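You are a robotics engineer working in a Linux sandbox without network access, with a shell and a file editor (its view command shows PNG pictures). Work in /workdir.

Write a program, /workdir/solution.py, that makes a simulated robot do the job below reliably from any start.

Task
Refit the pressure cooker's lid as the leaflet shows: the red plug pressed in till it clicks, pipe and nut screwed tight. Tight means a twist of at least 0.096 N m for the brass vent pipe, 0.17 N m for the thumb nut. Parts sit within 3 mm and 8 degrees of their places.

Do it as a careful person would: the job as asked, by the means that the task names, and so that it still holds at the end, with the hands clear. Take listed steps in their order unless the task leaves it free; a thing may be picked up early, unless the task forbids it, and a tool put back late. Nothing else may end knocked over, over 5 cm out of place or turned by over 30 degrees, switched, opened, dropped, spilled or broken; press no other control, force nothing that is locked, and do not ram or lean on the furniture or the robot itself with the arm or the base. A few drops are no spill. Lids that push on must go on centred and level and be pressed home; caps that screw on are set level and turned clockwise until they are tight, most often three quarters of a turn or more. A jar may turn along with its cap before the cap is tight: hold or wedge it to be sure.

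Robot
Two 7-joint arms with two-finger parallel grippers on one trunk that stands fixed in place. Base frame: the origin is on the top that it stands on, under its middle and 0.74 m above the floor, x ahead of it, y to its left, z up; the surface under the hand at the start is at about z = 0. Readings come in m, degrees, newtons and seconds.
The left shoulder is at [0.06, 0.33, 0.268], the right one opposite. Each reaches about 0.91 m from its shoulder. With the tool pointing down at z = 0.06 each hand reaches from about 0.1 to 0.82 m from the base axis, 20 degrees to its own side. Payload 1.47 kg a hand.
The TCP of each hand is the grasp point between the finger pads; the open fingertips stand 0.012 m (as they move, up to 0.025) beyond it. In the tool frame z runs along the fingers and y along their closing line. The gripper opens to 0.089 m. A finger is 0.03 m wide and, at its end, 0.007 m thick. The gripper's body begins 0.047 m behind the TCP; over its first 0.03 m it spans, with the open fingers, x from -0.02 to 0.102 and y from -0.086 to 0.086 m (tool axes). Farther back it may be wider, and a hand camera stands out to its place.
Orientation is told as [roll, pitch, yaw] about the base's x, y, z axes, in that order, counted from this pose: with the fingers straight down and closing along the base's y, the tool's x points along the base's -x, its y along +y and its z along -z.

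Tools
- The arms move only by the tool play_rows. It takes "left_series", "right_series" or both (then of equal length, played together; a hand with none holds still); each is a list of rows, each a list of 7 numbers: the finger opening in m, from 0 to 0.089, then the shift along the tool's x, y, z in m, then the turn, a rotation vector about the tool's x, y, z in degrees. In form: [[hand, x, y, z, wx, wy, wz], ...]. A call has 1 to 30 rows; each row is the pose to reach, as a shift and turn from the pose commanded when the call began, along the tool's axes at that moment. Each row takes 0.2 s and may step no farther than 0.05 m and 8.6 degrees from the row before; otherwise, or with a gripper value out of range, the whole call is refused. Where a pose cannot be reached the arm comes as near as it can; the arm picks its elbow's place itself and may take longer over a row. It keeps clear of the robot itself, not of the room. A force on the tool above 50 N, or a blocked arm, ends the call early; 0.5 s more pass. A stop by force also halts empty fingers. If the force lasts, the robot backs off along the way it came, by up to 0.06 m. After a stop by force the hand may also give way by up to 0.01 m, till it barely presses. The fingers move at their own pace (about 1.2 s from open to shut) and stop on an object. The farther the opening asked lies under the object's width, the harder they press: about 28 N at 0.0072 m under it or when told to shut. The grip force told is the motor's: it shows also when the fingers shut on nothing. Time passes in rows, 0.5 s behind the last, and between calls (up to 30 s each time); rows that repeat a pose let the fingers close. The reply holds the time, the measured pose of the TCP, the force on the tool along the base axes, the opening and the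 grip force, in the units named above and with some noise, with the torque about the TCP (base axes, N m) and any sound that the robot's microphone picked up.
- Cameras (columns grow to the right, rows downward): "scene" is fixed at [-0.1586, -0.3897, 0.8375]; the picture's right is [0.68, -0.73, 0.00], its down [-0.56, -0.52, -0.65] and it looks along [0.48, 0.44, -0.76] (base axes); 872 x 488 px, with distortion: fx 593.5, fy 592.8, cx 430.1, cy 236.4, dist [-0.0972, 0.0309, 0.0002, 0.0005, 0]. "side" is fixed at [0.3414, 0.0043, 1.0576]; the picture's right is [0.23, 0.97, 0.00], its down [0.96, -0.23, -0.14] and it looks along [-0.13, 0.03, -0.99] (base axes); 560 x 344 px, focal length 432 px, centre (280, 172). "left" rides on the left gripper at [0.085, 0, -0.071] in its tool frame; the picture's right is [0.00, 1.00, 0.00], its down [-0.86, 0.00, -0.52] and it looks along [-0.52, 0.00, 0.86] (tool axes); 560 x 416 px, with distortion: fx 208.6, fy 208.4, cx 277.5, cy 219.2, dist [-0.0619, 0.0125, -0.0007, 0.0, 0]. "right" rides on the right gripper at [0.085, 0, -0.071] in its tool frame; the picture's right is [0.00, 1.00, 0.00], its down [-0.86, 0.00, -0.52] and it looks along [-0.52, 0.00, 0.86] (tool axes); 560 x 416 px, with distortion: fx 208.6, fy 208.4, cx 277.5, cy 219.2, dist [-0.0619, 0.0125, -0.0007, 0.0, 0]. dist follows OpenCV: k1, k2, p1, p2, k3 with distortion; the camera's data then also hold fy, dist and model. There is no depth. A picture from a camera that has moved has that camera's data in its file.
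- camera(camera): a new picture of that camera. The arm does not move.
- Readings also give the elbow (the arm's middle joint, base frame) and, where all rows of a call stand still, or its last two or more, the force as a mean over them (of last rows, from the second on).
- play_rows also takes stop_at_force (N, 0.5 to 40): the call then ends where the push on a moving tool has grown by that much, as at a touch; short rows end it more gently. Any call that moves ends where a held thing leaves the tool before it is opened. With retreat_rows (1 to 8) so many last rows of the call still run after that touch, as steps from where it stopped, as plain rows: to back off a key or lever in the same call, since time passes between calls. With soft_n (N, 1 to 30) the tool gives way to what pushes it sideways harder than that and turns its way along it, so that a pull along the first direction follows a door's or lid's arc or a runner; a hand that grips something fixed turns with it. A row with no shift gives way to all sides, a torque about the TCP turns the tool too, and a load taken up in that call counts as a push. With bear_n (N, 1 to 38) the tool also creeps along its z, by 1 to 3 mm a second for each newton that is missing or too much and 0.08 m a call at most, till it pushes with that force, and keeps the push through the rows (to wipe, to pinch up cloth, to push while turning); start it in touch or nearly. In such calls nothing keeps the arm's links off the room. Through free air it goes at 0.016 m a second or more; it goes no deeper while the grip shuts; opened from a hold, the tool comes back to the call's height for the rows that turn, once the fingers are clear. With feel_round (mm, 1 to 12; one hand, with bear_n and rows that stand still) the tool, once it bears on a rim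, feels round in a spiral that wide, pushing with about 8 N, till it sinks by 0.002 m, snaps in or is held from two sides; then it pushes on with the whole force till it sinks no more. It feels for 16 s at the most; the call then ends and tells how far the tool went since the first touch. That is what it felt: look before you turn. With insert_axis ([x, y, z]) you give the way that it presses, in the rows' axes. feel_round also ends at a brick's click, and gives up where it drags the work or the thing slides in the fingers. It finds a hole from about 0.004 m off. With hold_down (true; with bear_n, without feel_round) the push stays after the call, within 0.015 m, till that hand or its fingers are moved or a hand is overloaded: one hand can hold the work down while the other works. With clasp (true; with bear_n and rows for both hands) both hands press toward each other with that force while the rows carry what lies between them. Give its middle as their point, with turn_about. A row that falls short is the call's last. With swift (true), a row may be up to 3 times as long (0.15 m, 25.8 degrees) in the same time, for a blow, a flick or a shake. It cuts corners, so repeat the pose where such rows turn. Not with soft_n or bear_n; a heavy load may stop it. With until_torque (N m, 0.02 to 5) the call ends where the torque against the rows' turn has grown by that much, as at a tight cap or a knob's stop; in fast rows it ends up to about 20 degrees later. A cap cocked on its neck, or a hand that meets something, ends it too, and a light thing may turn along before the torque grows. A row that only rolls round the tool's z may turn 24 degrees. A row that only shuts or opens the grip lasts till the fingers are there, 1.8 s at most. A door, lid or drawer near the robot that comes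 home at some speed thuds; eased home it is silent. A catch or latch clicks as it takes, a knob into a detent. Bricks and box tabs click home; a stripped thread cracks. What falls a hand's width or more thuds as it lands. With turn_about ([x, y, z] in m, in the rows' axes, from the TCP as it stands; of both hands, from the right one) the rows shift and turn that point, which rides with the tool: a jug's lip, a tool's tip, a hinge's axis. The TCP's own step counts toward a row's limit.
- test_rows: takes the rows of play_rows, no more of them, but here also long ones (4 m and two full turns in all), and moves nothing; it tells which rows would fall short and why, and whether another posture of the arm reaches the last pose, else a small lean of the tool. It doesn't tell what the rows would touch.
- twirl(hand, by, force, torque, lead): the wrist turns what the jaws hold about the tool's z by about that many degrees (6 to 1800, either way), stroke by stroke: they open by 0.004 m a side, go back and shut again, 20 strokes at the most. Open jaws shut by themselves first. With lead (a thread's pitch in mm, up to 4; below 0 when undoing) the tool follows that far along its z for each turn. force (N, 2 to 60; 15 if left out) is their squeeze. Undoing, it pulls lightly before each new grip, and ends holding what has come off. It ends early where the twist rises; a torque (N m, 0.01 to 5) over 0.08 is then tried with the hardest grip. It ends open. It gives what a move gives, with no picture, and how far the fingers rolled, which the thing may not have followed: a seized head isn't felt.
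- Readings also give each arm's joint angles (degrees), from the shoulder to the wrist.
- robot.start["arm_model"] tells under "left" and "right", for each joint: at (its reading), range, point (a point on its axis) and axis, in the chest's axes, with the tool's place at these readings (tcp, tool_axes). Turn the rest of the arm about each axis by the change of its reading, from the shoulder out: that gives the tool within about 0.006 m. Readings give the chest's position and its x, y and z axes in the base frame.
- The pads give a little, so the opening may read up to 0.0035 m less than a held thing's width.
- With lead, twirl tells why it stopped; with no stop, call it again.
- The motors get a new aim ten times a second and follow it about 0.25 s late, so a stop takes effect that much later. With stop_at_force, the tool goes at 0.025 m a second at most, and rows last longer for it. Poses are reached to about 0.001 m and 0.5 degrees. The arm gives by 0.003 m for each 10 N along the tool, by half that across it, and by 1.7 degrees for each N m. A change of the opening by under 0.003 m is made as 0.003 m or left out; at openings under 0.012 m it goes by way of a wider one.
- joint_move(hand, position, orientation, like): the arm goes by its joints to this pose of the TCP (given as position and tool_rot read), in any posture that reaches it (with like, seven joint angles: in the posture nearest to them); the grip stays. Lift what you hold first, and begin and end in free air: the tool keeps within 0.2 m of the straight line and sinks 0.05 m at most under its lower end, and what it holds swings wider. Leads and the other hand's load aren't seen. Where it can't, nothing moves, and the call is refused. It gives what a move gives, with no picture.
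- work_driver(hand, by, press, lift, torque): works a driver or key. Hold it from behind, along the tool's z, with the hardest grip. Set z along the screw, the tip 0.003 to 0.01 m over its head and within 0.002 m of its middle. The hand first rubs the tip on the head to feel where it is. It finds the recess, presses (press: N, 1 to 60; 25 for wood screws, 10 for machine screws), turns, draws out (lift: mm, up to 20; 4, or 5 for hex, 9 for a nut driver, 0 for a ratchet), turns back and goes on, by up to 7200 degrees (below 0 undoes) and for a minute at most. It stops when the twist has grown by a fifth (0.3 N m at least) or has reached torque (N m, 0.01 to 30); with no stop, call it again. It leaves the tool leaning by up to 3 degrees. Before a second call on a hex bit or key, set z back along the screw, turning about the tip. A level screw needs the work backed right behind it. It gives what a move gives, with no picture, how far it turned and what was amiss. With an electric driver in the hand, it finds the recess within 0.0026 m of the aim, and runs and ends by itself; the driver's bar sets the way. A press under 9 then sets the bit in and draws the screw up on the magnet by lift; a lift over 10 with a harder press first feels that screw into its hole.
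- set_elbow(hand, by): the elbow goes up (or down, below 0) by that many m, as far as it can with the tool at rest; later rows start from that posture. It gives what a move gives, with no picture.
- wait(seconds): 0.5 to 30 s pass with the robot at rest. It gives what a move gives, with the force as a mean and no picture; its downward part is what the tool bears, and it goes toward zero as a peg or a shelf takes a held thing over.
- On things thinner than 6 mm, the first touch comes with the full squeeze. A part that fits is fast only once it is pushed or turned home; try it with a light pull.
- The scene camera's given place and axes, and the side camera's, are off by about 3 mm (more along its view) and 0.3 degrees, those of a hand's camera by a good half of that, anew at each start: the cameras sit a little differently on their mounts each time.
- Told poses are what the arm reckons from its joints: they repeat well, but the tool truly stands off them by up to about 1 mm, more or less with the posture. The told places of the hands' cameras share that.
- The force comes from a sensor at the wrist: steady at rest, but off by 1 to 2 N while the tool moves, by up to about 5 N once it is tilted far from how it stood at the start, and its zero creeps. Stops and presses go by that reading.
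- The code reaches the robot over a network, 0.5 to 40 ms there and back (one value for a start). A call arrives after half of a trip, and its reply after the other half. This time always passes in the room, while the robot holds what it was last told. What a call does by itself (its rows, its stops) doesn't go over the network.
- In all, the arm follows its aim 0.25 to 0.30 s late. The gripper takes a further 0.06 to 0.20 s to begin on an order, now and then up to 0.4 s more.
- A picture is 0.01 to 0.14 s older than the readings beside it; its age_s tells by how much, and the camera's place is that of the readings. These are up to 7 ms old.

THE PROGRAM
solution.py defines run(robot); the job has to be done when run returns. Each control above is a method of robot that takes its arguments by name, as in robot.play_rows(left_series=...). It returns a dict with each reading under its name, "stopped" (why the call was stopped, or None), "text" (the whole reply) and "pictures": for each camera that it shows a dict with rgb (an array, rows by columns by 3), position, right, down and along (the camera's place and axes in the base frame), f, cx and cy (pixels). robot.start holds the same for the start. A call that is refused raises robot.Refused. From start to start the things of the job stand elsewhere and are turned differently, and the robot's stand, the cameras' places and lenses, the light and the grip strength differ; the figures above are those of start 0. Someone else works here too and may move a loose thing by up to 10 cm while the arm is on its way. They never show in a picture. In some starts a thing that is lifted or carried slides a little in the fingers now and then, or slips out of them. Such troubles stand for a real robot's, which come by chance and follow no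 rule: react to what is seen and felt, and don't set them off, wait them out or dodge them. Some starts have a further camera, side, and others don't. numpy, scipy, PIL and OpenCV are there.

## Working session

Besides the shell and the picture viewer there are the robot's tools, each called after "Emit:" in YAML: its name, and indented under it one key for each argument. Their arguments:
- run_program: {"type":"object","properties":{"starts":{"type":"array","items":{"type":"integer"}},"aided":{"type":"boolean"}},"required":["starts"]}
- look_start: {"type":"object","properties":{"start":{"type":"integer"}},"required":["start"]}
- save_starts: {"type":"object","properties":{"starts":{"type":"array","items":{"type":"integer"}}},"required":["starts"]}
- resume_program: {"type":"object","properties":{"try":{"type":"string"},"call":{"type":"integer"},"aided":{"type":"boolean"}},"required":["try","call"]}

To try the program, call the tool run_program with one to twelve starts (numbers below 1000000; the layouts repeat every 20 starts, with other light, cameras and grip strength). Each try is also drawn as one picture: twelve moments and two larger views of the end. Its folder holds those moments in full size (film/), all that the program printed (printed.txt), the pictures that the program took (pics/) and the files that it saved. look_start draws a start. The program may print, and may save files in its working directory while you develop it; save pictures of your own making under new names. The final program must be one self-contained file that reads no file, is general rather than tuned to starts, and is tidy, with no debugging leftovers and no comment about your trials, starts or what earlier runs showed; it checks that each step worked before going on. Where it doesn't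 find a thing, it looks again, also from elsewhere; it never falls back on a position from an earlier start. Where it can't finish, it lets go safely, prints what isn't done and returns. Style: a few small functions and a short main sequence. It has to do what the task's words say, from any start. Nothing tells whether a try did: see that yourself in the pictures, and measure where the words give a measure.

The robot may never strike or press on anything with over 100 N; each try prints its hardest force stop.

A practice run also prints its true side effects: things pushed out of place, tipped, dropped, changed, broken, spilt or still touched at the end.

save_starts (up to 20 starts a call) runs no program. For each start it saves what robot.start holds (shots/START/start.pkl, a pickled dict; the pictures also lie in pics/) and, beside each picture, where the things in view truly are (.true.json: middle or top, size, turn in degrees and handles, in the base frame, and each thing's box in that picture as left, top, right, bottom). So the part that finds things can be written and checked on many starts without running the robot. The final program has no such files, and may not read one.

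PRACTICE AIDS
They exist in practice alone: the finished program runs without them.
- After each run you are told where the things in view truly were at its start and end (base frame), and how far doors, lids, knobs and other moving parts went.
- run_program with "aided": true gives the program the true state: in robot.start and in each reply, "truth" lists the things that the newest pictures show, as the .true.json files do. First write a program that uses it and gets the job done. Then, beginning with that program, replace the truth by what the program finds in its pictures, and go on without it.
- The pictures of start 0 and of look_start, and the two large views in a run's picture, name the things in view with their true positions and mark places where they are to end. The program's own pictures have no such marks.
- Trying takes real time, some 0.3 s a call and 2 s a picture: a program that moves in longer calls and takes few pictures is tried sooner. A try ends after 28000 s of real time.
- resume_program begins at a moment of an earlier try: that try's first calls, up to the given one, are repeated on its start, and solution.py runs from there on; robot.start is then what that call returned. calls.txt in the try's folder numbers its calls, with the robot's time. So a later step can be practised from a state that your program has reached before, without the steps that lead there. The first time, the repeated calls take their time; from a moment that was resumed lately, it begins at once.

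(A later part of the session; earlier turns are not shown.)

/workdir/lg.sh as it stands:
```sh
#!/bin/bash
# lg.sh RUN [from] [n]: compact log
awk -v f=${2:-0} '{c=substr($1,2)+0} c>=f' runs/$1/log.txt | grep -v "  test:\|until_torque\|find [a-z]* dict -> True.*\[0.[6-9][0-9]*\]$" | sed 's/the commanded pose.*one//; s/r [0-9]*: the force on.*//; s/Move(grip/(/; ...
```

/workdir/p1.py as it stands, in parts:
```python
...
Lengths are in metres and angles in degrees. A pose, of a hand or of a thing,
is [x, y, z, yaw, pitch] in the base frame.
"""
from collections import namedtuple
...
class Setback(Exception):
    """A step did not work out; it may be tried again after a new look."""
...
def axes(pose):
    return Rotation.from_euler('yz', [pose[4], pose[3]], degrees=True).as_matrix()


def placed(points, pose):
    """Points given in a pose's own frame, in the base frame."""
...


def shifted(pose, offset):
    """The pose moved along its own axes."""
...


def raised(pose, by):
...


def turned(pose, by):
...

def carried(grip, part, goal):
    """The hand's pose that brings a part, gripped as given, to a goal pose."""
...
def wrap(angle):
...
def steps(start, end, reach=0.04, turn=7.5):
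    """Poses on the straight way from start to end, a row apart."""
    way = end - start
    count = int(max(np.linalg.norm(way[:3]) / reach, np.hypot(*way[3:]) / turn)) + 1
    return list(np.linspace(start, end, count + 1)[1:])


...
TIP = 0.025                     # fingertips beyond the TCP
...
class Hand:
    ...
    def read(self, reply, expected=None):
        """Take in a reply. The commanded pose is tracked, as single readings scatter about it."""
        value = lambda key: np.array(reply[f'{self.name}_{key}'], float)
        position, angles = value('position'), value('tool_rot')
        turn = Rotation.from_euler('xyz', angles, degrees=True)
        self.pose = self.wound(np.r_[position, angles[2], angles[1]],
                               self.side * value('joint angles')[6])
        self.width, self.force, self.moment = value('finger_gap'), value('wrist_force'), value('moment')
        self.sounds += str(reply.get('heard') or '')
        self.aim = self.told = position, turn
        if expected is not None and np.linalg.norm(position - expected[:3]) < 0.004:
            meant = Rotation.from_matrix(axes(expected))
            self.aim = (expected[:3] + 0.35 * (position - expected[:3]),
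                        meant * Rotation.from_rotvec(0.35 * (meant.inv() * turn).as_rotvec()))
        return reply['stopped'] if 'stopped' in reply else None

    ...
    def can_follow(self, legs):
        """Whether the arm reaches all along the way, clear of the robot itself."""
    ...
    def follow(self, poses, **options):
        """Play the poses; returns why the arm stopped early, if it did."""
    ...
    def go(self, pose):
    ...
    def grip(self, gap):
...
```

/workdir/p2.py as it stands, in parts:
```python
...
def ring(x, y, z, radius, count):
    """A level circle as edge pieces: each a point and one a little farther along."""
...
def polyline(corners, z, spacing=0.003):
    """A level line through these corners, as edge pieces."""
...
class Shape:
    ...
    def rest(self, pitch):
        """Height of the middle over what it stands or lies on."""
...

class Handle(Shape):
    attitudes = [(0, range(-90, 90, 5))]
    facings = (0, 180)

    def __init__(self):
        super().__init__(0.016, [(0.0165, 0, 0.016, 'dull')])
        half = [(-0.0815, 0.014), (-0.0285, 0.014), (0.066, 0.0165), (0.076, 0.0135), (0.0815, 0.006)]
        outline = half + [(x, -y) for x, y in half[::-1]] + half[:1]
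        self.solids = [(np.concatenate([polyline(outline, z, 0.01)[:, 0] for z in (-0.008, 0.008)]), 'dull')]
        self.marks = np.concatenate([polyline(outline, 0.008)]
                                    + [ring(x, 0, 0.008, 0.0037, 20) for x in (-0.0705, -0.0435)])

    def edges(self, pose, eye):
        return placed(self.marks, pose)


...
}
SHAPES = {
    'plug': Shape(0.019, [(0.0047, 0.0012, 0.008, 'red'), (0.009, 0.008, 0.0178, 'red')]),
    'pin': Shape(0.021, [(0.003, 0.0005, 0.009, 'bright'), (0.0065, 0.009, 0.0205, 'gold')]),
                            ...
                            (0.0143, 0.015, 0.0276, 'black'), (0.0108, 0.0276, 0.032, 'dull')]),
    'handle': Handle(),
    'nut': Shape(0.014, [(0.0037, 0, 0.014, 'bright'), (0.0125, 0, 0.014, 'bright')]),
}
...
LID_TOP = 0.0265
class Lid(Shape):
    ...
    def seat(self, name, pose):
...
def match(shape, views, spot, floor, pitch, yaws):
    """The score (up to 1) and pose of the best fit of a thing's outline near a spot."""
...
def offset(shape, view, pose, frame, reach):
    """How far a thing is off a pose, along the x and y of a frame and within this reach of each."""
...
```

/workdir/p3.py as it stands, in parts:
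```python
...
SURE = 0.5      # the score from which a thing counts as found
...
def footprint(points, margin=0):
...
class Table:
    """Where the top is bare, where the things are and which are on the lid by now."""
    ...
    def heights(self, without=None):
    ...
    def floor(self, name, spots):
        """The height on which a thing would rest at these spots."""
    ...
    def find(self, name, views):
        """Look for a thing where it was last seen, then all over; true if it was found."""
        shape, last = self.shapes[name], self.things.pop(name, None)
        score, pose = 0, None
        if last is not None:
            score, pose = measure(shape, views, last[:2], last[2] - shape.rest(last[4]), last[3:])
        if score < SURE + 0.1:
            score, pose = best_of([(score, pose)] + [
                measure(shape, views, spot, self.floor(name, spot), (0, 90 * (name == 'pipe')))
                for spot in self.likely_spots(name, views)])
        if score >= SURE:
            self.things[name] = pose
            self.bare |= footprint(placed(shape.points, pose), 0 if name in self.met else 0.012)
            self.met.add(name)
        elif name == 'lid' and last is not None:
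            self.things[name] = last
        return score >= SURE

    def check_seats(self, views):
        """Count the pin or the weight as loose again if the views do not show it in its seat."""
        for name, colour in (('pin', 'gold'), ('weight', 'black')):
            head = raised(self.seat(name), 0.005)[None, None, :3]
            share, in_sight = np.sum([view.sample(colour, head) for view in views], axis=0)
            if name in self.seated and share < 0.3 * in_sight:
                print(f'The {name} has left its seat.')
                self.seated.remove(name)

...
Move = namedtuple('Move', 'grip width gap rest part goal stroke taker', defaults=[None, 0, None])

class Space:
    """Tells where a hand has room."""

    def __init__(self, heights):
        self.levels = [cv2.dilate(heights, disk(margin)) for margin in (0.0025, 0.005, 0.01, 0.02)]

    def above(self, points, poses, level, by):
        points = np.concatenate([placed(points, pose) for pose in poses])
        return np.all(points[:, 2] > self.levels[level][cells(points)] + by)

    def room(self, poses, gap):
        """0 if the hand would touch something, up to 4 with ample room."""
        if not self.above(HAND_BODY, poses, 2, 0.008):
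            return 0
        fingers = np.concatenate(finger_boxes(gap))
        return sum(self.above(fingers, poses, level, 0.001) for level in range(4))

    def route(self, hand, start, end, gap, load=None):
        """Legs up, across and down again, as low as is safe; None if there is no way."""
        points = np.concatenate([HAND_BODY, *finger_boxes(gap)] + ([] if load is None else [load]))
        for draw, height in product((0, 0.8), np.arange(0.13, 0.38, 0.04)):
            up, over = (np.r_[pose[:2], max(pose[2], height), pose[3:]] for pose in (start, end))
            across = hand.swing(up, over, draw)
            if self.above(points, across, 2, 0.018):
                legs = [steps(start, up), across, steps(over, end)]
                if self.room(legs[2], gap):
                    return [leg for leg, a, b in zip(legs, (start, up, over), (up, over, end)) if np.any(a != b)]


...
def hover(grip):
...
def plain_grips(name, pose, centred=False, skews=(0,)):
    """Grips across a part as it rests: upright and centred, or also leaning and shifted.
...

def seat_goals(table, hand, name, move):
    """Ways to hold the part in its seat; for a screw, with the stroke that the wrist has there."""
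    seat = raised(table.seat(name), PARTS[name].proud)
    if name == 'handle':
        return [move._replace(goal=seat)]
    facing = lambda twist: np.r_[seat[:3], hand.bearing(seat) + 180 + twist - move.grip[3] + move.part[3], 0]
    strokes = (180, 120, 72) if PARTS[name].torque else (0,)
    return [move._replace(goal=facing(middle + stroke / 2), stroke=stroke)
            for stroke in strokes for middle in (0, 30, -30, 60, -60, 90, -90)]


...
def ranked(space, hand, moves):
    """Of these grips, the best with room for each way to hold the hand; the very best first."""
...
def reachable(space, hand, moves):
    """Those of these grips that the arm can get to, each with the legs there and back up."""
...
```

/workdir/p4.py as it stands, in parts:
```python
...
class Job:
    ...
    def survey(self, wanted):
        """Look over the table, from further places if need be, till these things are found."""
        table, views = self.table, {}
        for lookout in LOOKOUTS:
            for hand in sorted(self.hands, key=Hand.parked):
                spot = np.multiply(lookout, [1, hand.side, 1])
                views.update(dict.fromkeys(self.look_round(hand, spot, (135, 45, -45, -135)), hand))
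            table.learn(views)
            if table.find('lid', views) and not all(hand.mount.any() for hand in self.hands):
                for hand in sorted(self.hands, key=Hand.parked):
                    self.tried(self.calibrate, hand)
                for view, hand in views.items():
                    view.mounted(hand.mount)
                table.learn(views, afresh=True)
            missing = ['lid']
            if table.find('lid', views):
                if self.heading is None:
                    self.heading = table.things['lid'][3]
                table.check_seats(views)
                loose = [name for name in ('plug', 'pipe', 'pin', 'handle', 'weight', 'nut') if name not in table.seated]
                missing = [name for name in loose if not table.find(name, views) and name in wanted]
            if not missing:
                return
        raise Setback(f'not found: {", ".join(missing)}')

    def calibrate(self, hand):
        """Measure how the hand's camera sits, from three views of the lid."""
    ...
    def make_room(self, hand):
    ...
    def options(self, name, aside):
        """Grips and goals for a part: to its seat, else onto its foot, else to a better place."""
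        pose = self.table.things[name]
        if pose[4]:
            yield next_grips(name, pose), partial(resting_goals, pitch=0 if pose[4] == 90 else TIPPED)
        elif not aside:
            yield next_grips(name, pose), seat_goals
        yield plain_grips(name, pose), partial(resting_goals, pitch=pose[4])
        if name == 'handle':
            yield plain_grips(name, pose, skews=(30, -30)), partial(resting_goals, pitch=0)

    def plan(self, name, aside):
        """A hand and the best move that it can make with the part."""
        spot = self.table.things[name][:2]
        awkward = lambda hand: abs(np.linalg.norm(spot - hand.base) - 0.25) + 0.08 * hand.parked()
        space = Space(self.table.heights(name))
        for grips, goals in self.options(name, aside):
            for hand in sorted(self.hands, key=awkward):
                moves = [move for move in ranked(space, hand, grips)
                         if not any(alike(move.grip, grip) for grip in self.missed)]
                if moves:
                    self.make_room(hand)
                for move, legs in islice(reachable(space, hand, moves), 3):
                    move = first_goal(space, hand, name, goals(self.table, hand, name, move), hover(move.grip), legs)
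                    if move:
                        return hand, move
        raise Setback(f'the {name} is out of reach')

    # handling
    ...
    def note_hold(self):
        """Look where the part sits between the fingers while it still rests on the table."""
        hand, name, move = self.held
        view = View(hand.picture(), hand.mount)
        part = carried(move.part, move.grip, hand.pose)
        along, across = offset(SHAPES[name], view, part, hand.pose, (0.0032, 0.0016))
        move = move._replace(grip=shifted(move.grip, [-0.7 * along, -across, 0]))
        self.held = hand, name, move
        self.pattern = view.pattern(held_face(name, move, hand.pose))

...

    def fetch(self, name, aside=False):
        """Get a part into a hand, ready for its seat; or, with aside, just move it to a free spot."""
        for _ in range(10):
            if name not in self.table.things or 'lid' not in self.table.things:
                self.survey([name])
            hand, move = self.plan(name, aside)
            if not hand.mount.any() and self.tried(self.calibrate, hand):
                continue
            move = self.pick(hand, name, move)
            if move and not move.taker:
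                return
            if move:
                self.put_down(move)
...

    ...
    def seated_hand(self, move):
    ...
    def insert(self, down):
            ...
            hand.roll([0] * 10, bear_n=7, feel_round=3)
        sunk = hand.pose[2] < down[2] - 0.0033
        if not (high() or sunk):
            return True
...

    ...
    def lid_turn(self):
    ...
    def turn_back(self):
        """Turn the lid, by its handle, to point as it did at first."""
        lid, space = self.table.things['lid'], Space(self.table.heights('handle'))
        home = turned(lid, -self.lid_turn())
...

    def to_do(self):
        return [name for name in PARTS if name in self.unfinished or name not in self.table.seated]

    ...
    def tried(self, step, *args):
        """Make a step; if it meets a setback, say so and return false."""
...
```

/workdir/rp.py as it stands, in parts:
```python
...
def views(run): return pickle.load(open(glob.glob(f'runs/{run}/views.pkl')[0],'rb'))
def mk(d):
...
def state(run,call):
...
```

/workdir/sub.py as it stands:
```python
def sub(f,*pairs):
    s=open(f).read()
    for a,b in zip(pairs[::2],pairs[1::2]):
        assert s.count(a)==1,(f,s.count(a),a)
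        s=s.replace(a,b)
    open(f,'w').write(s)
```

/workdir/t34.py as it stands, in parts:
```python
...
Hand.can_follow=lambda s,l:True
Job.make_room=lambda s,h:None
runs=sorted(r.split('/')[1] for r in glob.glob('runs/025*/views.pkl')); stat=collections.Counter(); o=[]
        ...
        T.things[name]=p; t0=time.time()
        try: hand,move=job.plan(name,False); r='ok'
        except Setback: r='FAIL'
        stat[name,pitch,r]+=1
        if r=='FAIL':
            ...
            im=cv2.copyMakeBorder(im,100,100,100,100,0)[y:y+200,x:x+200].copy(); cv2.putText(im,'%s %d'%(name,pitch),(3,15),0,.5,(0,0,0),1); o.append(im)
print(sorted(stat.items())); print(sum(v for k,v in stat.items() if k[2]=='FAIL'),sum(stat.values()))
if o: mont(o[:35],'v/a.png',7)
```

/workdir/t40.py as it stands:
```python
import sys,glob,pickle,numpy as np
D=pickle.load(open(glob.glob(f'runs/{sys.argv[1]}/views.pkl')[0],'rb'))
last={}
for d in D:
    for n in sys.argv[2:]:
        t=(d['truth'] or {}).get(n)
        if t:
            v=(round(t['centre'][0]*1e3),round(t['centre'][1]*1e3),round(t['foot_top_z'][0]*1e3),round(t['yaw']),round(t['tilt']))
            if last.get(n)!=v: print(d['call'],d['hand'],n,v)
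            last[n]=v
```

```bash
cd /workdir && python3 - <<'E'
from sub import sub
sub('p2.py',
'''class Handle(Shape):
    attitudes = [(0, range(-90, 90, 5))]
    facings = (0, 180)

    def __init__(self):
        super().__init__(0.016, [(0.0165, 0, 0.016, 'dull')])
        half = [(-0.0815, 0.014), (-0.0285, 0.014), (0.066, 0.0165), (0.076, 0.0135), (0.0815, 0.006)]
        outline = half + [(x, -y) for x, y in half[::-1]] + half[:1]
        self.solids = [(np.concatenate([polyline(outline, z, 0.01)[:, 0] for z in (-0.008, 0.008)]), 'dull')]
        self.marks = np.concatenate([polyline(outline, 0.008)]
                                    + [ring(x, 0, 0.008, 0.0037, 20) for x in (-0.0705, -0.0435)])
''',
'''class Bar(Shape):
    """A long black thing, given by one half of its outline and the places of its holes."""
    attitudes = [(0, range(-90, 90, 5))]
    facings = (0, 180)

    def __init__(self, height, half, holes=()):
        super().__init__(height, [(max(y for _, y in half), 0, height, 'dull')])
        outline, top = half + [(x, -y) for x, y in half[::-1]] + half[:1], height / 2
        self.solids = [(np.concatenate([polyline(outline, z, 0.01)[:, 0] for z in (-top, top)]), 'dull')]
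        self.marks = np.concatenate([polyline(outline, top)] + [ring(x, 0, top, 0.0037, 20) for x in holes])
''',
'''    'handle': Handle(),
''',
'''    'handle': Bar(0.016, [(-0.0815, 0.014), (-0.0285, 0.014), (0.066, 0.0165), (0.076, 0.0135), (0.0815, 0.006)],
                  (-0.0705, -0.0435)),
    ON_EDGE: Bar(0.031, [(-0.08, 0.008), (0.08, 0.008)]),
''',
'''SHAPES = {
''','''ON_EDGE = 'handle on its edge'
SHAPES = {
''')
sub('p3.py',
'''def seat_goals(''',
'''def pushes(table, name):
    """Strokes of the shut fingertips that push a part to where it can be gripped, or push the handle over."""
    pose, shape = table.things[name], SHAPES[name]
    with_part, without = Space(table.heights()), Space(table.heights(name))
    level = pose[2] + (0.006 if name == ON_EDGE else 0.003 - shape.rest(pose[4]))
    for way in (90, 270) if name == ON_EDGE else range(0, 360, 30):
        frame = np.r_[pose[:2], level, pose[3] + way, 0]
        behind = shifted(frame, [((placed(shape.points, pose) - pose[:3]) @ axes(frame))[:, 0].min() - 0.02, 0, 0])
        stroke = shifted(frame, [0.055, 0, 0]) - frame
        if name == ON_EDGE or any(ranked(without, hand, plain_grips(name, pose + 0.7 * stroke)) for hand in table.hands):
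            for yaw, lean in product(range(0, 360, 90), (0, 20, 35, 50, -20, -35)):
                start = shifted(behind + [0, 0, 0.015 * abs(np.sin(np.radians(lean))), yaw, lean], [0, 0, TIP])
                if with_part.room([start, hover(start)], 0) and without.room(steps(start, start + stroke, 0.01), 0):
                    yield Move(start, 0, 0, pose, pose, pose + stroke)


def seat_goals(''')
sub('p4.py',
'''                missing = [name for name in loose if not table.find(name, views) and name in wanted]
''',
'''                missing = [name for name in loose if not table.find(name, views) and name in wanted]
                if 'handle' in missing and table.find(ON_EDGE, views):
                    self.tried(self.shove, ON_EDGE, pushes(table, ON_EDGE))
                    del table.things[ON_EDGE]
                    raise Setback('the handle stood on its edge')
''',
'''        raise Setback(f'the {name} is out of reach')
''','''        self.shove(name, pushes(self.table, name))
        raise Setback(f'the {name} had to be pushed clear')
''',
'''        along, across = offset(SHAPES[name], view, part, hand.pose, (0.0032, 0.0016))
        move = move._replace(grip=shifted(move.grip, [-0.7 * along, -across, 0]))
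''','''        along, across = offset(SHAPES[name], view, part, hand.pose, (0.0056 if name == 'handle' else 0.0008, 0.0016))
        move = move._replace(grip=shifted(move.grip, [-0.8 * along, -across, 0]))
''',
'''        elif not aside:
''','''        elif not aside and pose[2] < LID_TOP:
''',
'''    def fetch(self''',
'''    def shove(self, name, moves):
        """Make one of these moves along the table, with the fingers shut on a part or behind it."""
        space, moves = Space(self.table.heights(name)), list(moves)
        for hand in sorted(self.hands, key=Hand.parked):
            self.make_room(hand)
            for move, legs in reachable(space, hand, ranked(space, hand, moves)):
                way = steps(move.grip, carried(move.grip, move.part, move.goal), 0.008)
                if space.room(way + [hover(way[-1])], move.gap) and hand.can_follow(legs[:-1] + [way]):
                    hand.grip(move.gap)
                    hand.move(legs[:-1])
                    hand.grip(0)
                    hand.follow(way, stop_at_force=12)
                    hand.grip(move.gap)
                    hand.go(hover(hand.pose))
                    return
        raise Setback(f'the {name} is out of reach')

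    def fetch(self''')
s=open('p4.py').read()
a=s.index("        lid, space = self.table.things['lid'], Space"); b=s.index("    def to_do(self)")
s=s[:a]+'''        lid = self.table.things['lid']
        home = turned(lid, -self.lid_turn())
        grips = plain_grips('handle', self.table.seat('handle'))
        self.shove('handle', [move._replace(part=lid, goal=home) for move in grips])
        self.table.things['lid'] = home

'''+s[b:]
open('p4.py','w').write(s)
s=open('t34.py').read()
s=s.replace("Job.make_room=","""def _shove(s,name,moves):
    space,moves=Space(s.table.heights(name)),list(moves)
    for hand in s.hands:
        for move,legs in reachable(space,hand,ranked(space,hand,moves)):
            s.table.things[name]=move.part+.7*(move.goal-move.part); Job.pushed=True; return
    raise Setback('x')
Job.shove=_shove
Job.make_room=""").replace("""        try: hand,move=job.plan(name,False); r='ok'
        except Setback: r='FAIL'
""","""        Job.pushed=False
        try: hand,move=job.plan(name,False); r='ok'
        except Setback:
            r='FAIL'
            if Job.pushed:
                try: job.plan(name,False); r='pushed'; print('pushed','%.1fs'%(time.time()-t0))
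                except Setback: pass
""").replace("print(sorted(stat.items())); ","")
open('t34.py','w').write(s)
E
python3 t34.py 1 8 0.004 2>&1 | tail -22 | cut -c1-200
```

```text
025_start1 pipe [  0.4776  -0.2041   0.0093 341.5138  90.    ] 1.3s
pushed 1.4s
025_start1 nut [  0.0828   0.0382   0.0125 279.6059  90.    ] 0.5s
pushed 1.2s
pushed 0.7s
025_start12 nut [  0.5457  -0.2449   0.007  173.5965 180.    ] 1.1s
025_start12 nut [  0.5451  -0.3051   0.007  297.1756 180.    ] 1.4s
025_start13 nut [  0.4157   0.0677   0.0125 330.3692  90.    ] 0.8s
pushed 2.1s
025_start3 pin [ 0.139   0.3378  0.0065 94.3728 90.    ] 1.5s
pushed 1.2s
025_start8 pipe [  0.4968   0.1024   0.0093 100.3565  90.    ] 1.9s
pushed 2.6s
025_start9 pin [  0.1245  -0.2864   0.0105 141.7411 180.    ] 2.8s
8 96
```

```bash
cd /workdir && cat > t51.py <<'E'
"""on-edge finder on surveys of 034_start75 and on surveys with a flat handle"""
from rp import *
_m=measure
SC=[]
def measure(*a):
    o=_m(*a); SC.append(round(float(o[0]),2)); return o
for run,c0,c1 in (('034_start75',610,636),('034_start75',637,663),('034_start75',900,930),('034_start75',415,441),('034_start65',305,335),('034_start62',378,408)):
    job=state(run,c1); V=[mk(d) for d in views(run) if c0<=d['call']<=c1]
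    T=job.table; T.things.pop('handle',None)
    for n in ('handle',ON_EDGE):
        SC.clear(); ok=T.find(n,V); p=T.things.pop(n,None); print(run,c0,len(V),n,ok,p,SC)
E
python3 t51.py
```

```text
034_start75 610 8 handle False None []
034_start75 610 8 handle on its edge True [ 0.3566  0.0314  0.0155 50.589   0.    ] []
034_start75 637 8 handle False None []
034_start75 637 8 handle on its edge True [  0.3588   0.0326   0.0155 231.6629   0.    ] []
034_start75 900 10 handle False None []
034_start75 900 10 handle on its edge True [ 0.3576  0.0311  0.0155 51.4618  0.    ] []
034_start75 415 8 handle True [  0.3394  -0.4169   0.008  120.947    0.    ] []
034_start75 415 8 handle on its edge False None []
034_start65 305 8 handle True [  0.207   -0.1824   0.008  125.0666   0.    ] []
034_start65 305 8 handle on its edge True [  0.2127  -0.1824   0.0155 -56.0009   0.    ] []
034_start62 378 8 handle True [ 0.2414 -0.2952  0.008  22.8889  0.    ] []
034_start62 378 8 handle on its edge True [ 0.2409 -0.289   0.0155 24.3682  0.    ] []
```

```bash
cd /workdir && python3 - <<'E'
from sub import sub
sub('p4.py',
'''                if 'handle' in missing and table.find(ON_EDGE, views):
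                    self.tried(self.shove, ON_EDGE, pushes(table, ON_EDGE))
                    del table.things[ON_EDGE]
                    raise Setback('the handle stood on its edge')
''','',
'''        raise Setback(f'not found: {", ".join(missing)}')
''','''        if 'handle' in missing and table.find(ON_EDGE, views):
            self.tried(self.shove, ON_EDGE, pushes(table, ON_EDGE))
            del table.things[ON_EDGE]
            raise Setback('the handle stood on its edge')
        raise Setback(f'not found: {", ".join(missing)}')
''',
'''        sunk = hand.pose[2] < down[2] - 0.0033
''','''        sunk = hand.pose[2] < (down if name == 'nut' else self.seated_hand(move))[2] - 0.0033
''')
E
cat x3.py; cat mk.sh; sed -n 604,612p runs/034_start75/calls.txt; grep -n "calibrate" runs/034_start75/log.txt
```

```text
def run(robot):
    np.set_printoptions(precision=1, suppress=True)
    robot.start['arm_model'] = {'left': {'point': [[0.06, 0.33, 0]]}, 'right': {'point': [[0.06, -0.33, 0]]}}
    job = Job.__new__(Job); job.robot = robot
    h = Hand(robot, HAND); h.gap = 0.0
    name = NAME
    job.held = h, name, Move(None, PARTS[name].width, 0, None, None, None, 180)
    def tr(tag):
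        T = {t['name']: t for t in robot.camera(camera='scene')['truth']}
        l = T.get('small cooker lid'); p = T.get('brass vent pipe' if name == 'pipe' else 'thumb nut')
        print(tag, 'lid', l and (l['centre'][:2], l['yaw']), 'part', p and (p['yaw'], p['foot_top_z'][0]), 'hand', h.pose[:3] * 1e3, '%.1f' % h.pose[3], h.force, h.moment[2])
    level = PARTS[name].seat[2] + PARTS[name].bite + TIP + 0.0028
    start = np.r_[h.pose[:2], level, h.pose[3], 0]
    tr('start')
    for i in range(16):
        stopped = h.roll(np.arange(STEP, 181, STEP), bear_n=BEAR, until_torque=UNTIL)
        tr('stroke %d %s' % (i, (stopped or '')[:20]))
        if stopped:
            ok = job.tighten(start); tr('tighten %s' % ok)
            if ok: break
        job.regrip(start)
#!/bin/bash
cat "$@" > solution.py
604 813.1 s play_rows
605 814.0 s play_rows
606 814.1 s test_rows
607 814.6 s play_rows
608 816.1 s play_rows
609 817.1 s play_rows
610 819.5 s play_rows
611 820.5 s wait
612 820.5 s camera
3:c48 t69 calibrate R -> None [ 0.0001 -0.0012  0.0023 -0.0044 -0.0015 -0.001 ] [261.8 -141.8 13.2 -132.6 0] <lid 262 -142 f0 y-132 t0>
5:c60 t94 calibrate L -> None [-0.0009 -0.0024 -0.0018 -0.0021 -0.0002  0.0011] [261.5 -141.4 13.2 -132.5 0] <lid 262 -142 f0 y-132 t0>
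```

```bash
cd /workdir && cat > x4.py <<'E'


_run2 = run
def run(robot):
    start = dict(robot.wait(seconds=0.5))
    start['arm_model'] = {'left': {'point': [[0.06, 0.33, 0]]}, 'right': {'point': [[0.06, -0.33, 0]]}}
    start['chest position'] = [0, 0, 0.268]
    start['pictures'] = {h: robot.camera(camera=h)['pictures'][h] for h in ('left', 'right')}
    robot.start.update(start)
    ti = Table.__init__
    def init(s, hands):
        ti(s, hands); s.seated.extend(SEATED)
    Table.__init__ = init
    sv = Job.survey
    Job.survey = lambda s, wanted: sv(s, [n for n in wanted if n not in s.table.seated])
    _run2(robot)
E
echo "SEATED = ['plug','pin','pipe','weight']" > x5.py; sed -i 's/^_wrap(Job, .turn_back./_wrap(Job, "shove", n=1)\n&/' dbg.py; ./mk.sh p1.py p2.py p3.py p4.py dbg.py x4.py x5.py
```

```text
(no output)
```

Emit:
resume_program:
  try: "034_start75"
  call: 611
  aided: true

```text
start 75: the program ran to its end; ended at 3840 s after 1881 calls; force stops 0; side effects: cooker board was pushed out of place; picture: runs/035_start75/film.png
truly, at the start (base frame, m): small cooker lid middle [0.262, -0.142, 0.03], turned -132.0 degrees; yellow pressure pin middle [0.353, 0.227, 0.011], turned 148.0 degrees; valve weight middle [0.186, 0.064, 0.016], turned 40.0 degrees; black lid handle middle [0.341, -0.419, 0.008], turned 121.0 degrees; red safety plug middle [0.157, 0.211, 0.01], turned -126.0 degrees; brass vent pipe middle [0.193, 0.297, 0.01], turned 137.0 degrees; thumb nut middle [0.488, -0.394, 0.007], turned -149.0 degrees; leaflet middle [0.574, -0.106, 0.133], turned -90.0 degrees; valve board middle [0.28, 0.22, 0.009], turned -90.0 degrees
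truly, at the end (base frame, m): small cooker lid middle [0.262, -0.144, 0.03], turned -133.0 degrees; yellow pressure pin middle [0.308, -0.138, 0.038], turned 100.0 degrees; valve weight middle [0.262, -0.144, 0.066], turned 125.0 degrees; black lid handle middle [0.246, 0.227, 0.016], turned -9.0 degrees; red safety plug middle [0.264, -0.097, 0.038], turned 59.0 degrees; brass vent pipe middle [0.262, -0.144, 0.047], turned -14.0 degrees; thumb nut middle [0.488, -0.394, 0.007], turned -149.0 degrees
Setback: the handle stood on its edge
Setback: the handle stood on its edge
Setback: the handle is not where it was
Setback: the handle stood on its edge
Setback: the handle is not in the fingers
Setback: the handle is not in the fingers
Setback: the handle is not in the fingers
Setback: the handle is not in the fingers
Setback: the handle is not in the fingers
Setback: the handle is not in the fingers
Setback: the handle stood on its edge
Setback: the handle stood on its edge
Setback: the handle stood on its edge
Setback: the handle stood on its edge
Setback: the handle stood on its edge
Setback: the handle stood on its edge
Setback: the handle stood on its edge
Setback: the fingers met something at the handle
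Setback: the fingers met something at the handle
Setback: the handle is not in the fingers
Setback: the fingers met something at the handle
Setback: the handle is not where it was
Setback: the fingers met something at the handle
Setback: the handle is not where it was
Setback: the handle is not where it was
Setback: the fingers met something at the handle
Not done: handle, nut.
END calls 1878 tests 144 t 3840 real 3780 cpu 406
```

```bash
cd /workdir; W=170 ./lg.sh 035_start75 60 400 | grep -v "find \(lid\|nut\)" | head -44; python3 t40.py 035_start75 handle | head -8
```

```text
c86 t969 find handle dict -> False None <handle 360 34 f-3 y52 t90> [0.47, 0.0, 0.0, 0.0]
c112 t1014 find handle dict -> False None <handle 360 34 f-3 y52 t90> [0.47, 0.0, 0.0, 0.0]
c112 t1014 find handle on its edge dict -> True [359.1 32.6 15.5 51.7 0]  [0.75, 0.41, 0.0, 0.0]
c122 t1034 shove handle on its edge 
c122 t1034 SETBACK the handle stood on its edge (0.0, 0.0453)
c151 t1082 find handle dict -> False None <handle 319 66 f-3 y52 t90> [0.0, 0.47, 0.0, 0.0]
c178 t1132 find handle dict -> False None <handle 319 66 f-3 y52 t90> [0.0, 0.44, 0.0, 0.0]
c205 t1181 find handle dict -> False None <handle 319 66 f-3 y52 t90> [0.44, 0.0, 0.0, 0.0]
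c205 t1181 find handle on its edge dict -> True [317.6 64.7 15.5 52.7 0]  [0.67, 0.57, 0.55, 0.38]
c216 t1206 shove handle on its edge 
c216 t1206 SETBACK the handle stood on its edge (0.0, 0.0)
c245 t1251 find handle dict -> True [283.4 90.9 8.0 234.9 0] <handle 284 92 f-3 y53 t90> [0.52, 0.48, 0.0, 0.0]
c247 t1251 plan handle False -> (L ([278.8 84.3 28.0 54.9 0] w31/45 goal[340.0 60.0 8.0 406.0 0] 0)) 
c252 t1265 find handle list -> True [281.8 101.7 8.0 414.7 0] <handle 284 92 f-3 y53 t90> [0.52, 0.48, 0.0, 0.0, 0.0]
c252 t1265 pick L handle w 0.0453
c254 t1265 plan handle False -> (L ([252.9 60.9 28.0 54.7 0] w28/42 goal[184.6 -227.0 38.0 -132.7 0] 0)) 
c260 t1270 find handle list -> True [287.6 108.2 8.0 592.2 0] <handle 284 92 f-3 y53 t90> [0.55, 0.55, 0.0, 0.0, 0.0]
c260 t1270 pick L handle w 0.0423
c262 t1270 plan handle False -> (L ([268.0 83.0 28.0 52.2 0] w31/45 goal[370.0 60.0 8.0 768.9 0] 0)) 
c268 t1276 find handle list -> False None <handle 284 92 f-3 y53 t90> [0.47, 0.47, 0.0, 0.0, 0.0]
c268 t1276 SETBACK the handle is not where it was (None, None)
c295 t1316 find handle dict -> False None <handle 284 92 f-3 y53 t90> [0.49, 0.0, 0.0, 0.0]
c322 t1364 find handle dict -> False None <handle 284 92 f-3 y53 t90> [0.49, 0.35, 0.0, 0.0]
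c348 t1409 find handle dict -> False None <handle 284 92 f-3 y53 t90> [0.49, 0.35, 0.0, 0.0]
c348 t1409 find handle on its edge dict -> True [283.4 90.9 15.5 52.9 0]  [0.78, 0.39, 0.0, 0.0]
c358 t1428 shove handle on its edge 
c358 t1428 SETBACK the handle stood on its edge (0.0453, 0.0)
c388 t1478 find handle dict -> True [251.2 129.4 8.0 182.9 0] <handle 253 130 f-3 y6 t90> [0.52, 0.46, 0.0, 0.0]
c390 t1478 plan handle False -> (L ([211.3 127.4 28.0 182.9 0] w31/45 goal[250.0 60.0 8.0 215.1 0] 0)) 
c395 t1489 find handle list -> True [242.3 132.7 8.0 188.3 0] <handle 253 130 f-3 y6 t90> [0.51, 0.51, 0.0, 0.0, 0.0]
c399 t1496 SETBACK the handle is not in the fingers (0.0159, 0.0)
c430 t1545 find handle dict -> True [250.8 136.7 8.0 188.5 0] <handle 253 134 f-3 y8 t90> [0.55, 0.46, 0.0, 0.0]
c434 t1558 plan handle False -> (L ([211.2 130.8 28.0 8.5 0] w31/45 goal[250.0 60.0 8.0 395.1 0] 0)) 
c440 t1567 find handle list -> True [266.7 143.3 8.0 187.3 0] <handle 253 134 f-3 y8 t90> [0.54, 0.56, 0.0, 0.0, 0.0]
c440 t1567 pick L handle w 0.0444
c442 t1567 plan handle False -> (L ([214.7 136.6 28.0 7.3 0] w31/45 goal[250.0 60.0 8.0 395.1 0] 0)) 
c448 t1572 find handle list -> True [264.5 142.5 8.0 187.5 0] <handle 253 134 f-3 y8 t90> [0.55, 0.55, 0.0, 0.0, 0.0]
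c452 t1578 SETBACK the handle is not in the fingers (0.0159, 0.0)
c481 t1619 find handle dict -> True [250.8 138.1 8.0 12.9 0] <handle 251 141 f-3 y8 t90> [0.54, 0.0, 0.0, 0.0]
c487 t1632 plan handle False -> (L ([218.7 130.7 28.0 192.9 0] w31/45 goal[250.0 60.0 8.0 35.1 0] 0)) 
c492 t1639 find handle list -> True [239.8 144.6 8.0 186.6 0] <handle 251 141 f-3 y8 t90> [0.54, 0.52, 0.0, 0.0, 0.0]
c492 t1639 pick L handle w 0.0447
c494 t1639 plan handle False -> (L ([227.3 143.1 28.0 186.6 0] w31/45 goal[250.0 60.0 8.0 215.1 0] 0)) 
c500 t1644 find handle list -> True [238.7 144.3 8.0 8.3 0] <handle 251 141 f-3 y8 t90> [0.54, 0.56, 0.0, 0.0, 0.0]
4 left handle (360, 34, -3, 52, 90)
126 left handle (319, 66, -3, 52, 90)
221 right handle (284, 92, -3, 53, 90)
363 right handle (253, 130, -3, 6, 90)
405 left handle (253, 134, -3, 8, 90)
458 left handle (251, 141, -3, 8, 90)
533 left handle (251, 147, -3, 7, 90)
578 left handle (250, 151, -3, 8, 90)
```

```bash
cd /workdir && cat > t52.py <<'E'
"""flat vs on-edge scores of the handle, for surveys and hover views"""
from rp import *
import re
for run in sys.argv[1:]:
    D=views(run); out=[]; n=0
    for l in open(f'runs/{run}/log.txt'):
        m=re.match(r'c(\d+) t\d+ find handle (dict|list) .*<handle (\S+) (\S+) f(\S+) y(\S+) t(\d+)',l)
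        if not m: continue
        n+=1
        if n>14: break
        c=int(m[1]); V=[d for d in D if d['call']<=c]
        V=V[-1:] if m[2]=='list' else [d for d in V if d['pose'][2]>.2][-8:]
        V=[mk(d) for d in V]; spot=np.array([float(m[3]),float(m[4])])/1e3
        a,p=measure(SHAPES['handle'],V,spot,0,(float(m[6]),0))
        if p is None: out.append('--'); continue
        b,q=measure(SHAPES[ON_EDGE],V,p[:2],0,p[3:])
        out.append('%s%s%.2f/%.2f'%(m[2][0],'E' if m[7]=='90' else ' ',a,b))
    print(run,*out)
E
python3 t52.py 035_start75 $(cd runs; ls -d 034*6? 034*7[38]) & python3 t52.py $(cd runs; ls -d 033*[45]? | grep -v 46); wait
```

```text
033_start40 d 0.79/0.60 l 0.86/0.58
033_start41 d 0.72/0.58 l 0.80/0.57 d 0.76/0.60 l 0.80/0.57
033_start42 d 0.76/0.62 d 0.77/0.62 l 0.80/0.57 d 0.79/0.62 l 0.84/0.58
033_start48 d 0.73/0.54 l 0.84/0.60
033_start49 d 0.63/0.47 d 0.77/0.59 d 0.78/0.57 d 0.78/0.58 l 0.82/0.58
033_start50 d 0.70/0.62 d 0.75/0.60 l 0.77/0.52
033_start51 d 0.70/0.61 l 0.84/0.62
033_start52 d 0.70/0.54 l 0.84/0.61 l 0.83/0.61
033_start56 d 0.75/0.60 l 0.84/0.59
033_start57 d 0.75/0.57 l 0.83/0.54
033_start59 d 0.77/0.62 l 0.83/0.48 d 0.77/0.55 l 0.85/0.62
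035_start75 dE0.46/0.70 dE0.49/0.75 dE0.37/0.52 dE0.49/0.74 dE0.46/0.74 dE0.38/0.71 dE0.50/0.76 lE0.52/0.83 lE0.54/0.81 lE0.50/0.77 dE0.49/0.72 dE0.44/0.77 -- dE0.51/0.77
034_start60 d 0.71/0.63 l 0.83/0.59
034_start61 d 0.66/0.51 l 0.77/0.53
034_start62 d 0.76/0.64 l 0.85/0.54 d 0.83/0.62 l 0.83/0.60 l 0.81/0.60
034_start63 d 0.75/0.58 d 0.77/0.59 d 0.76/0.59 l 0.90/0.58 l 0.80/0.59
034_start64 d 0.64/0.58 d 0.79/0.72 d 0.81/0.69 d 0.79/0.72 l 0.77/0.57
034_start65 d 0.77/0.60 l 0.82/0.63 d 0.82/0.62 l 0.87/0.61
034_start66 d 0.70/0.65 l 0.79/0.50
034_start67 d 0.69/0.45 d 0.79/0.54 l 0.79/0.56 l 0.88/0.56
034_start69 d 0.70/0.57 d 0.78/0.58 l 0.84/0.58
034_start73 d 0.72/0.62 d 0.69/0.56 d 0.67/0.55 d 0.73/0.61 l 0.83/0.63 l 0.81/0.55 d 0.80/0.65 l 0.80/0.56 l 0.84/0.56
034_start78 d 0.72/0.65 d 0.83/0.65 d 0.83/0.65 d 0.83/0.66 d 0.82/0.61 d 0.83/0.64 l 0.87/0.55
```

```bash
cd /workdir && python3 - <<'E'
from sub import sub
s=open('p3.py').read()
a=s.index("def pushes("); b=s.index("def seat_goals(")
s=s[:a]+'''def pushes(table, name):
    """Strokes of the shut fingertips that push a part into the open. A rising one tips the handle off its edge."""
    pose, shape = table.things[name], SHAPES[name]
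    with_part, without = Space(table.heights()), Space(table.heights(name))
    for way in (90, 270) if name == ON_EDGE else range(0, 360, 30):
        frame = np.r_[pose[:2], pose[2] - shape.rest(pose[4]) + 0.003, pose[3] + way, 0]
        back = ((placed(shape.points, pose) - pose[:3]) @ axes(frame))[:, 0].min()
        stroke = shifted(frame, [0.045, 0, 0.036 * (name == ON_EDGE)]) - frame
        if not without.above(shape.points, [pose + stroke * [0.8, 0.8, 0, 0, 0]], 2, -0.002):
            continue
        for yaw, lean in product(range(0, 360, 90), (0, 20, 35, 50, -20, -35)):
            tips = shifted(frame, [back - (0.015 if yaw % 180 else 0.023), 0, 0.015 * abs(np.sin(np.radians(lean)))])
            start = shifted(tips + [0, 0, 0, yaw, lean], [0, 0, TIP])
            if with_part.room([start, hover(start)], 0) and without.room(steps(start, start + stroke, 0.01), 0):
                yield Move(start, 0, 0, pose, pose, pose + stroke)


'''+s[b:]
open('p3.py','w').write(s)
sub('p3.py',
'''        if score >= SURE:
            self.things[name] = pose
''','''        if name == 'handle' and self.on_edge(views, score, pose):
            return False
        if score >= SURE:
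            self.things[name] = pose
''',
'''    def check_seats(''',
'''    def on_edge(self, views, flat_score, flat):
        """Whether the handle stands on its edge rather than lying flat as measured."""
        self.things.pop(ON_EDGE, None)
        if flat is not None:
            score, pose = measure(SHAPES[ON_EDGE], views, flat[:2], self.floor('handle', flat), flat[3:])
            if score > max(flat_score + 0.05, SURE):
                self.things[ON_EDGE] = pose
                self.bare |= footprint(placed(SHAPES[ON_EDGE].points, pose), 0.008)
        return ON_EDGE in self.things

    def check_seats(''')
sub('p4.py',
'''        if 'handle' in missing and table.find(ON_EDGE, views):
            self.tried(self.shove, ON_EDGE, pushes(table, ON_EDGE))
            del table.things[ON_EDGE]
            raise Setback('the handle stood on its edge')
''','',
'''            if not missing:
                return
''','''            if 'handle' in missing and ON_EDGE in table.things:
                self.shove(ON_EDGE, pushes(table, ON_EDGE))
                raise Setback('the handle stood on its edge')
            if not missing:
                return
''')
E
python3 t34.py 1 8 0.004 2>&1 | grep -v "^025" | tr '\n' ' '; echo "SEATED = ['plug','pin','pipe','weight']; ATTEMPTS = 3" > x5.py; ./mk.sh p1.py p2.py p3.py p4.py dbg.py x4.py x5.py
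```

```text
pushed 0.6s 13 96 
```

Emit:
resume_program:
  try: "034_start75"
  call: 611
  aided: true

```text
start 75: the program ran to its end; ended at 1296 s after 295 calls; force stops 0; side effects: none; picture: runs/036_start75/film.png
truly, at the start (base frame, m): small cooker lid middle [0.262, -0.142, 0.03], turned -132.0 degrees; yellow pressure pin middle [0.353, 0.227, 0.011], turned 148.0 degrees; valve weight middle [0.186, 0.064, 0.016], turned 40.0 degrees; black lid handle middle [0.341, -0.419, 0.008], turned 121.0 degrees; red safety plug middle [0.157, 0.211, 0.01], turned -126.0 degrees; brass vent pipe middle [0.193, 0.297, 0.01], turned 137.0 degrees; thumb nut middle [0.488, -0.394, 0.007], turned -149.0 degrees; leaflet middle [0.574, -0.106, 0.133], turned -90.0 degrees; valve board middle [0.28, 0.22, 0.009], turned -90.0 degrees
truly, at the end (base frame, m): small cooker lid middle [0.262, -0.144, 0.03], turned -133.0 degrees; yellow pressure pin middle [0.308, -0.138, 0.038], turned 100.0 degrees; valve weight middle [0.262, -0.144, 0.066], turned 125.0 degrees; black lid handle middle [0.34, 0.047, 0.016], turned 47.0 degrees; red safety plug middle [0.264, -0.097, 0.038], turned 59.0 degrees; brass vent pipe middle [0.262, -0.144, 0.047], turned -14.0 degrees; thumb nut middle [0.488, -0.394, 0.007], turned -149.0 degrees
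Setback: the handle stood on its edge
Setback: the handle stood on its edge
Setback: the handle stood on its edge
Setback: the handle stood on its edge
Setback: the handle stood on its edge
Setback: the handle stood on its edge
Setback: the handle stood on its edge
Not done: handle, nut.
END calls 292 tests 14 t 1296 real 536 cpu 51
```

```bash
cd /workdir && grep -v "find \(lid\|nut\)" runs/036_start75/log.txt | cut -c1-190 | sed -n 3,16p; python3 t40.py 036_start75 handle | head -8; ls runs/036_start75/film
```

```text
c58 t917 find handle dict -> False None <handle 360 34 f-3 y52 t90> [0.0, 0.48, 0.0, 0.0, 0.69]
c68 t936 shove handle on its edge -> None 
c68 t936 SETBACK the handle stood on its edge (0.0, 0.0453)
c95 t980 find handle dict -> False None <handle 341 48 f-3 y50 t90> [0.0, 0.36, 0.0, 0.0, 0.71]
c105 t997 shove handle on its edge -> None 
c105 t997 SETBACK the handle stood on its edge (0.0, 0.0)
c131 t1037 find handle dict -> False None <handle 363 29 f-3 y50 t90> [0.28, 0.0, 0.5, 0.0, 0.68]
c141 t1053 shove handle on its edge -> None 
c141 t1053 SETBACK the handle stood on its edge (0.0, 0.0)
c168 t1097 find handle dict -> False None <handle 346 44 f-3 y49 t90> [0.43, 0.0, 0.45, 0.0, 0.74]
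c178 t1113 shove handle on its edge -> None 
c178 t1113 SETBACK the handle stood on its edge (0.0, 0.0)
c205 t1154 find handle dict -> False None <handle 362 30 f-3 y49 t90> [0.0, 0.0, 0.0, 0.49, 0.7]
c215 t1171 shove handle on its edge -> None 
4 left handle (360, 34, -3, 52, 90)
71 left handle (341, 48, -3, 50, 90)
108 right handle (363, 29, -3, 50, 90)
144 left handle (346, 44, -3, 49, 90)
181 right handle (362, 30, -3, 49, 90)
218 left handle (344, 45, -3, 48, 90)
255 right handle (359, 31, -3, 48, 90)
00_819s.png
01_863s.png
02_912s.png
03_912s.png
04_961s.png
05_1013s.png
06_1066s.png
07_1124s.png
08_1184s.png
09_1184s.png
10_1250s.png
11_1296s.png
```

```bash
cd /workdir && python3 - <<'E'
from sub import sub
sub('p1.py',
'''is [x, y, z, yaw, pitch] in the base frame.
''','''is [x, y, z, yaw, pitch] in the base frame; where a hand banks, a roll follows.
''',
'''    return Rotation.from_euler('yz', [pose[4], pose[3]], degrees=True).as_matrix()
''','''    return Rotation.from_euler('ZYX', [*pose[3:], 0][:3], degrees=True).as_matrix()
''',
'''np.hypot(*way[3:]) / turn''','''np.linalg.norm(way[3:]) / turn''',
'''        self.sounds += str(''','''        self.bank = angles[0]
        self.sounds += str(''')
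s=open('p3.py').read()
a=s.index("def pushes("); b=s.index("def seat_goals(")
s=s[:a]+s[b:]+'''

def pushes(table, name):
    """Shoves with the shut fingertips that push a part into the open."""
    pose, shape = table.things[name], SHAPES[name]
    with_part, without = Space(table.heights()), Space(table.heights(name))
    for way in range(0, 360, 30):
        frame = np.r_[pose[:2], pose[2] - shape.rest(pose[4]) + 0.003, pose[3] + way, 0]
        back = ((placed(shape.points, pose) - pose[:3]) @ axes(frame))[:, 0].min()
        along = shifted(frame, [1, 0, 0]) - frame
        if without.above(np.zeros((1, 3)), [pose + 0.04 * along], 3, 0):
            for yaw, lean in product(range(0, 360, 90), (0, 20, 35, 50, -20, -35)):
                tips = frame + (back - 0.022) * along + [0, 0, 0.015 * abs(np.sin(np.radians(lean))), yaw, lean]
                start = shifted(tips, [0, 0, TIP])
                if with_part.room([start, hover(start)], 0):
                    yield Shove(start, 0, 0, pose, np.r_[start + 0.055 * along, 0])


def tilts(pose):
    """Shoves that take the handle by its upper edge and tilt it, so that it falls flat."""
    for x, yaw, roll in product((0, 0.04, -0.04), (0, 180), (45, -45)):
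        foot = turned(shifted(pose, [x, 0, -pose[2]]), yaw)
        end = shifted(np.r_[raised(foot, 0.014), roll], [0, 0, 0.018 + TIP])
        yield Shove(raised(foot, 0.018 + TIP), 0.016, 0.028, pose, end)


def shove_legs(shove):
    """The way of a shove, and the way back from its end."""
    end = shove.end.copy()
    end[3] = shove.grip[3] + wrap(end[3] - shove.grip[3])
    return [steps(np.r_[shove.grip, 0], end, 0.008), backing_off(end)]


def backing_off(pose):
    """Poses from a banked one back along the fingers, and then upright."""
    return steps(pose, hover(pose)) + steps(hover(pose), np.r_[hover(pose)[:5], 0])
'''
open('p3.py','w').write(s)
sub('p3.py','''

class Space:''','''# A stroke along the table, from a grip on or behind a part to the hand's pose at its end.
Shove = namedtuple('Shove', 'grip width gap part end')


class Space:''')
s=open('p4.py').read()
a=s.index("    def shove("); b=s.index("    def fetch(")
s=s[:a]+'''    def shove(self, name, shoves):
        """Make the best of these shoves that a hand has room and reach for."""
        space = Space(self.table.heights(name))
        shoves = [shove for shove in shoves if space.room(sum(shove_legs(shove), []), shove.gap)]
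        for hand in sorted(self.hands, key=Hand.parked):
            self.make_room(hand)
            for shove, legs in reachable(space, hand, ranked(space, hand, shoves)):
                if hand.can_follow(legs[:-1] + shove_legs(shove)):
                    hand.grip(shove.gap)
                    hand.move(legs[:-1])
                    hand.grip(0)
                    hand.follow(shove_legs(shove)[0], stop_at_force=12)
                    hand.grip(shove.gap)
                    hand.follow(backing_off(np.r_[hand.pose, hand.bank]))
                    return
        raise Setback(f'the {name} is out of reach')

'''+s[b:]
open('p4.py','w').write(s)
sub('p4.py',
'''                self.shove(ON_EDGE, pushes(table, ON_EDGE))
''','''                self.lay_flat()
''',
'''        self.shove('handle', [move._replace(part=lid, goal=home) for move in grips])
''','''        self.shove('handle', [Shove(*move[:4], np.r_[carried(move.grip, lid, home), 0]) for move in grips])
''',
'''    def fetch(self''','''    def lay_flat(self):
        """Tilt the handle off its edge; without room for that, push it into the open."""
        if not self.tried(self.shove, ON_EDGE, tilts(self.table.things[ON_EDGE])):
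            self.shove(ON_EDGE, pushes(self.table, ON_EDGE))

    def fetch(self''')
s=open('t34.py').read()
s=s.replace("space,moves=Space(s.table.heights(name)),list(moves)","space=Space(s.table.heights(name)); moves=[m for m in moves if space.room(sum(shove_legs(m),[]),m.gap)]").replace("move.part+.7*(move.goal-move.part)","move.part+.75*np.r_[(move.end[:5]-move.grip)[:3],0,0]")
open('t34.py','w').write(s)
E
python3 t34.py 1 8 0.004 2>&1 | grep -v "^025" | tr '\n' ' '; echo "SEATED = ['plug','pin','pipe','weight']; ATTEMPTS = 4; MOST_TURN=0.5" > x5.py; ./mk.sh p1.py p2.py p3.py p4.py dbg.py x4.py x5.py
```

```text
pushed 0.4s pushed 0.5s pushed 0.3s pushed 0.3s pushed 0.5s 9 96 
```

Emit:
resume_program:
  try: "034_start75"
  call: 611
  aided: true

```text
start 75: the program ran to its end; ended at 1812 s after 597 calls; force stops 0; side effects: none; picture: runs/037_start75/film.png
truly, at the start (base frame, m): small cooker lid middle [0.262, -0.142, 0.03], turned -132.0 degrees; yellow pressure pin middle [0.353, 0.227, 0.011], turned 148.0 degrees; valve weight middle [0.186, 0.064, 0.016], turned 40.0 degrees; black lid handle middle [0.341, -0.419, 0.008], turned 121.0 degrees; red safety plug middle [0.157, 0.211, 0.01], turned -126.0 degrees; brass vent pipe middle [0.193, 0.297, 0.01], turned 137.0 degrees; thumb nut middle [0.488, -0.394, 0.007], turned -149.0 degrees; leaflet middle [0.574, -0.106, 0.133], turned -90.0 degrees; valve board middle [0.28, 0.22, 0.009], turned -90.0 degrees
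truly, at the end (base frame, m): small cooker lid middle [0.262, -0.144, 0.03], turned -133.0 degrees; yellow pressure pin middle [0.308, -0.138, 0.038], turned 100.0 degrees; valve weight middle [0.262, -0.144, 0.066], turned 125.0 degrees; black lid handle middle [0.344, 0.057, 0.016], turned 65.0 degrees; red safety plug middle [0.264, -0.097, 0.038], turned 59.0 degrees; brass vent pipe middle [0.262, -0.144, 0.047], turned -14.0 degrees; thumb nut middle [0.488, -0.394, 0.007], turned -149.0 degrees
Setback: the handle stood on its edge
Setback: the handle stood on its edge
Setback: the handle stood on its edge
Setback: the handle stood on its edge
Setback: the handle stood on its edge
Setback: the handle stood on its edge
Setback: the handle stood on its edge
Setback: the handle stood on its edge
Setback: the handle stood on its edge
Not done: handle, nut.
END calls 594 tests 18 t 1812 real 1087 cpu 107
```

```bash
cd /workdir; grep -v "find \(lid\|nut\)" runs/037_start75/log.txt | cut -c1-190 | sed -n 3,12p; python3 t40.py 037_start75 handle | head -5; sed -n 668,682p runs/037_start75/calls.txt
```

```text
c59 t916 find handle dict -> False None <handle 360 34 f-3 y52 t90> [0.0, 0.49, 0.0, 0.0, 0.69]
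c69 t934 shove handle on its edge -> None 
c69 t934 SETBACK the handle stood on its edge (0.0285, 0.0453)
c96 t975 find handle dict -> False None <handle 356 36 f-3 y51 t90> [0.0, 0.0, 0.0, 0.0]
c122 t1018 find handle dict -> False None <handle 356 36 f-3 y51 t90> [0.47, 0.0, 0.0, 0.0, 0.79]
c132 t1035 shove handle on its edge -> None 
c132 t1035 SETBACK the handle stood on its edge (0.0285, 0.0453)
c160 t1080 find handle dict -> False None <handle 355 40 f-3 y54 t90> [0.26, 0.0, 0.0, 0.0, 0.0]
c188 t1129 find handle dict -> False None <handle 355 40 f-3 y54 t90> [0.0, 0.47, 0.0, 0.0, 0.78]
c199 t1153 shove handle on its edge -> None 
4 left handle (360, 34, -3, 52, 90)
73 left handle (356, 36, -3, 51, 90)
136 left handle (355, 40, -3, 54, 90)
203 left handle (354, 41, -3, 55, 90)
266 left handle (351, 44, -3, 57, 90)
668 910.4 s play_rows
669 911.4 s wait
670 911.4 s camera
671 915.0 s play_rows
672 916.0 s wait
673 916.0 s camera
674 922.2 s test_rows
675 922.2 s test_rows
676 923.3 s play_rows
677 925.5 s play_rows
678 926.2 s play_rows
679 927.1 s play_rows
680 928.5 s play_rows
681 930.4 s play_rows
682 931.5 s play_rows
```

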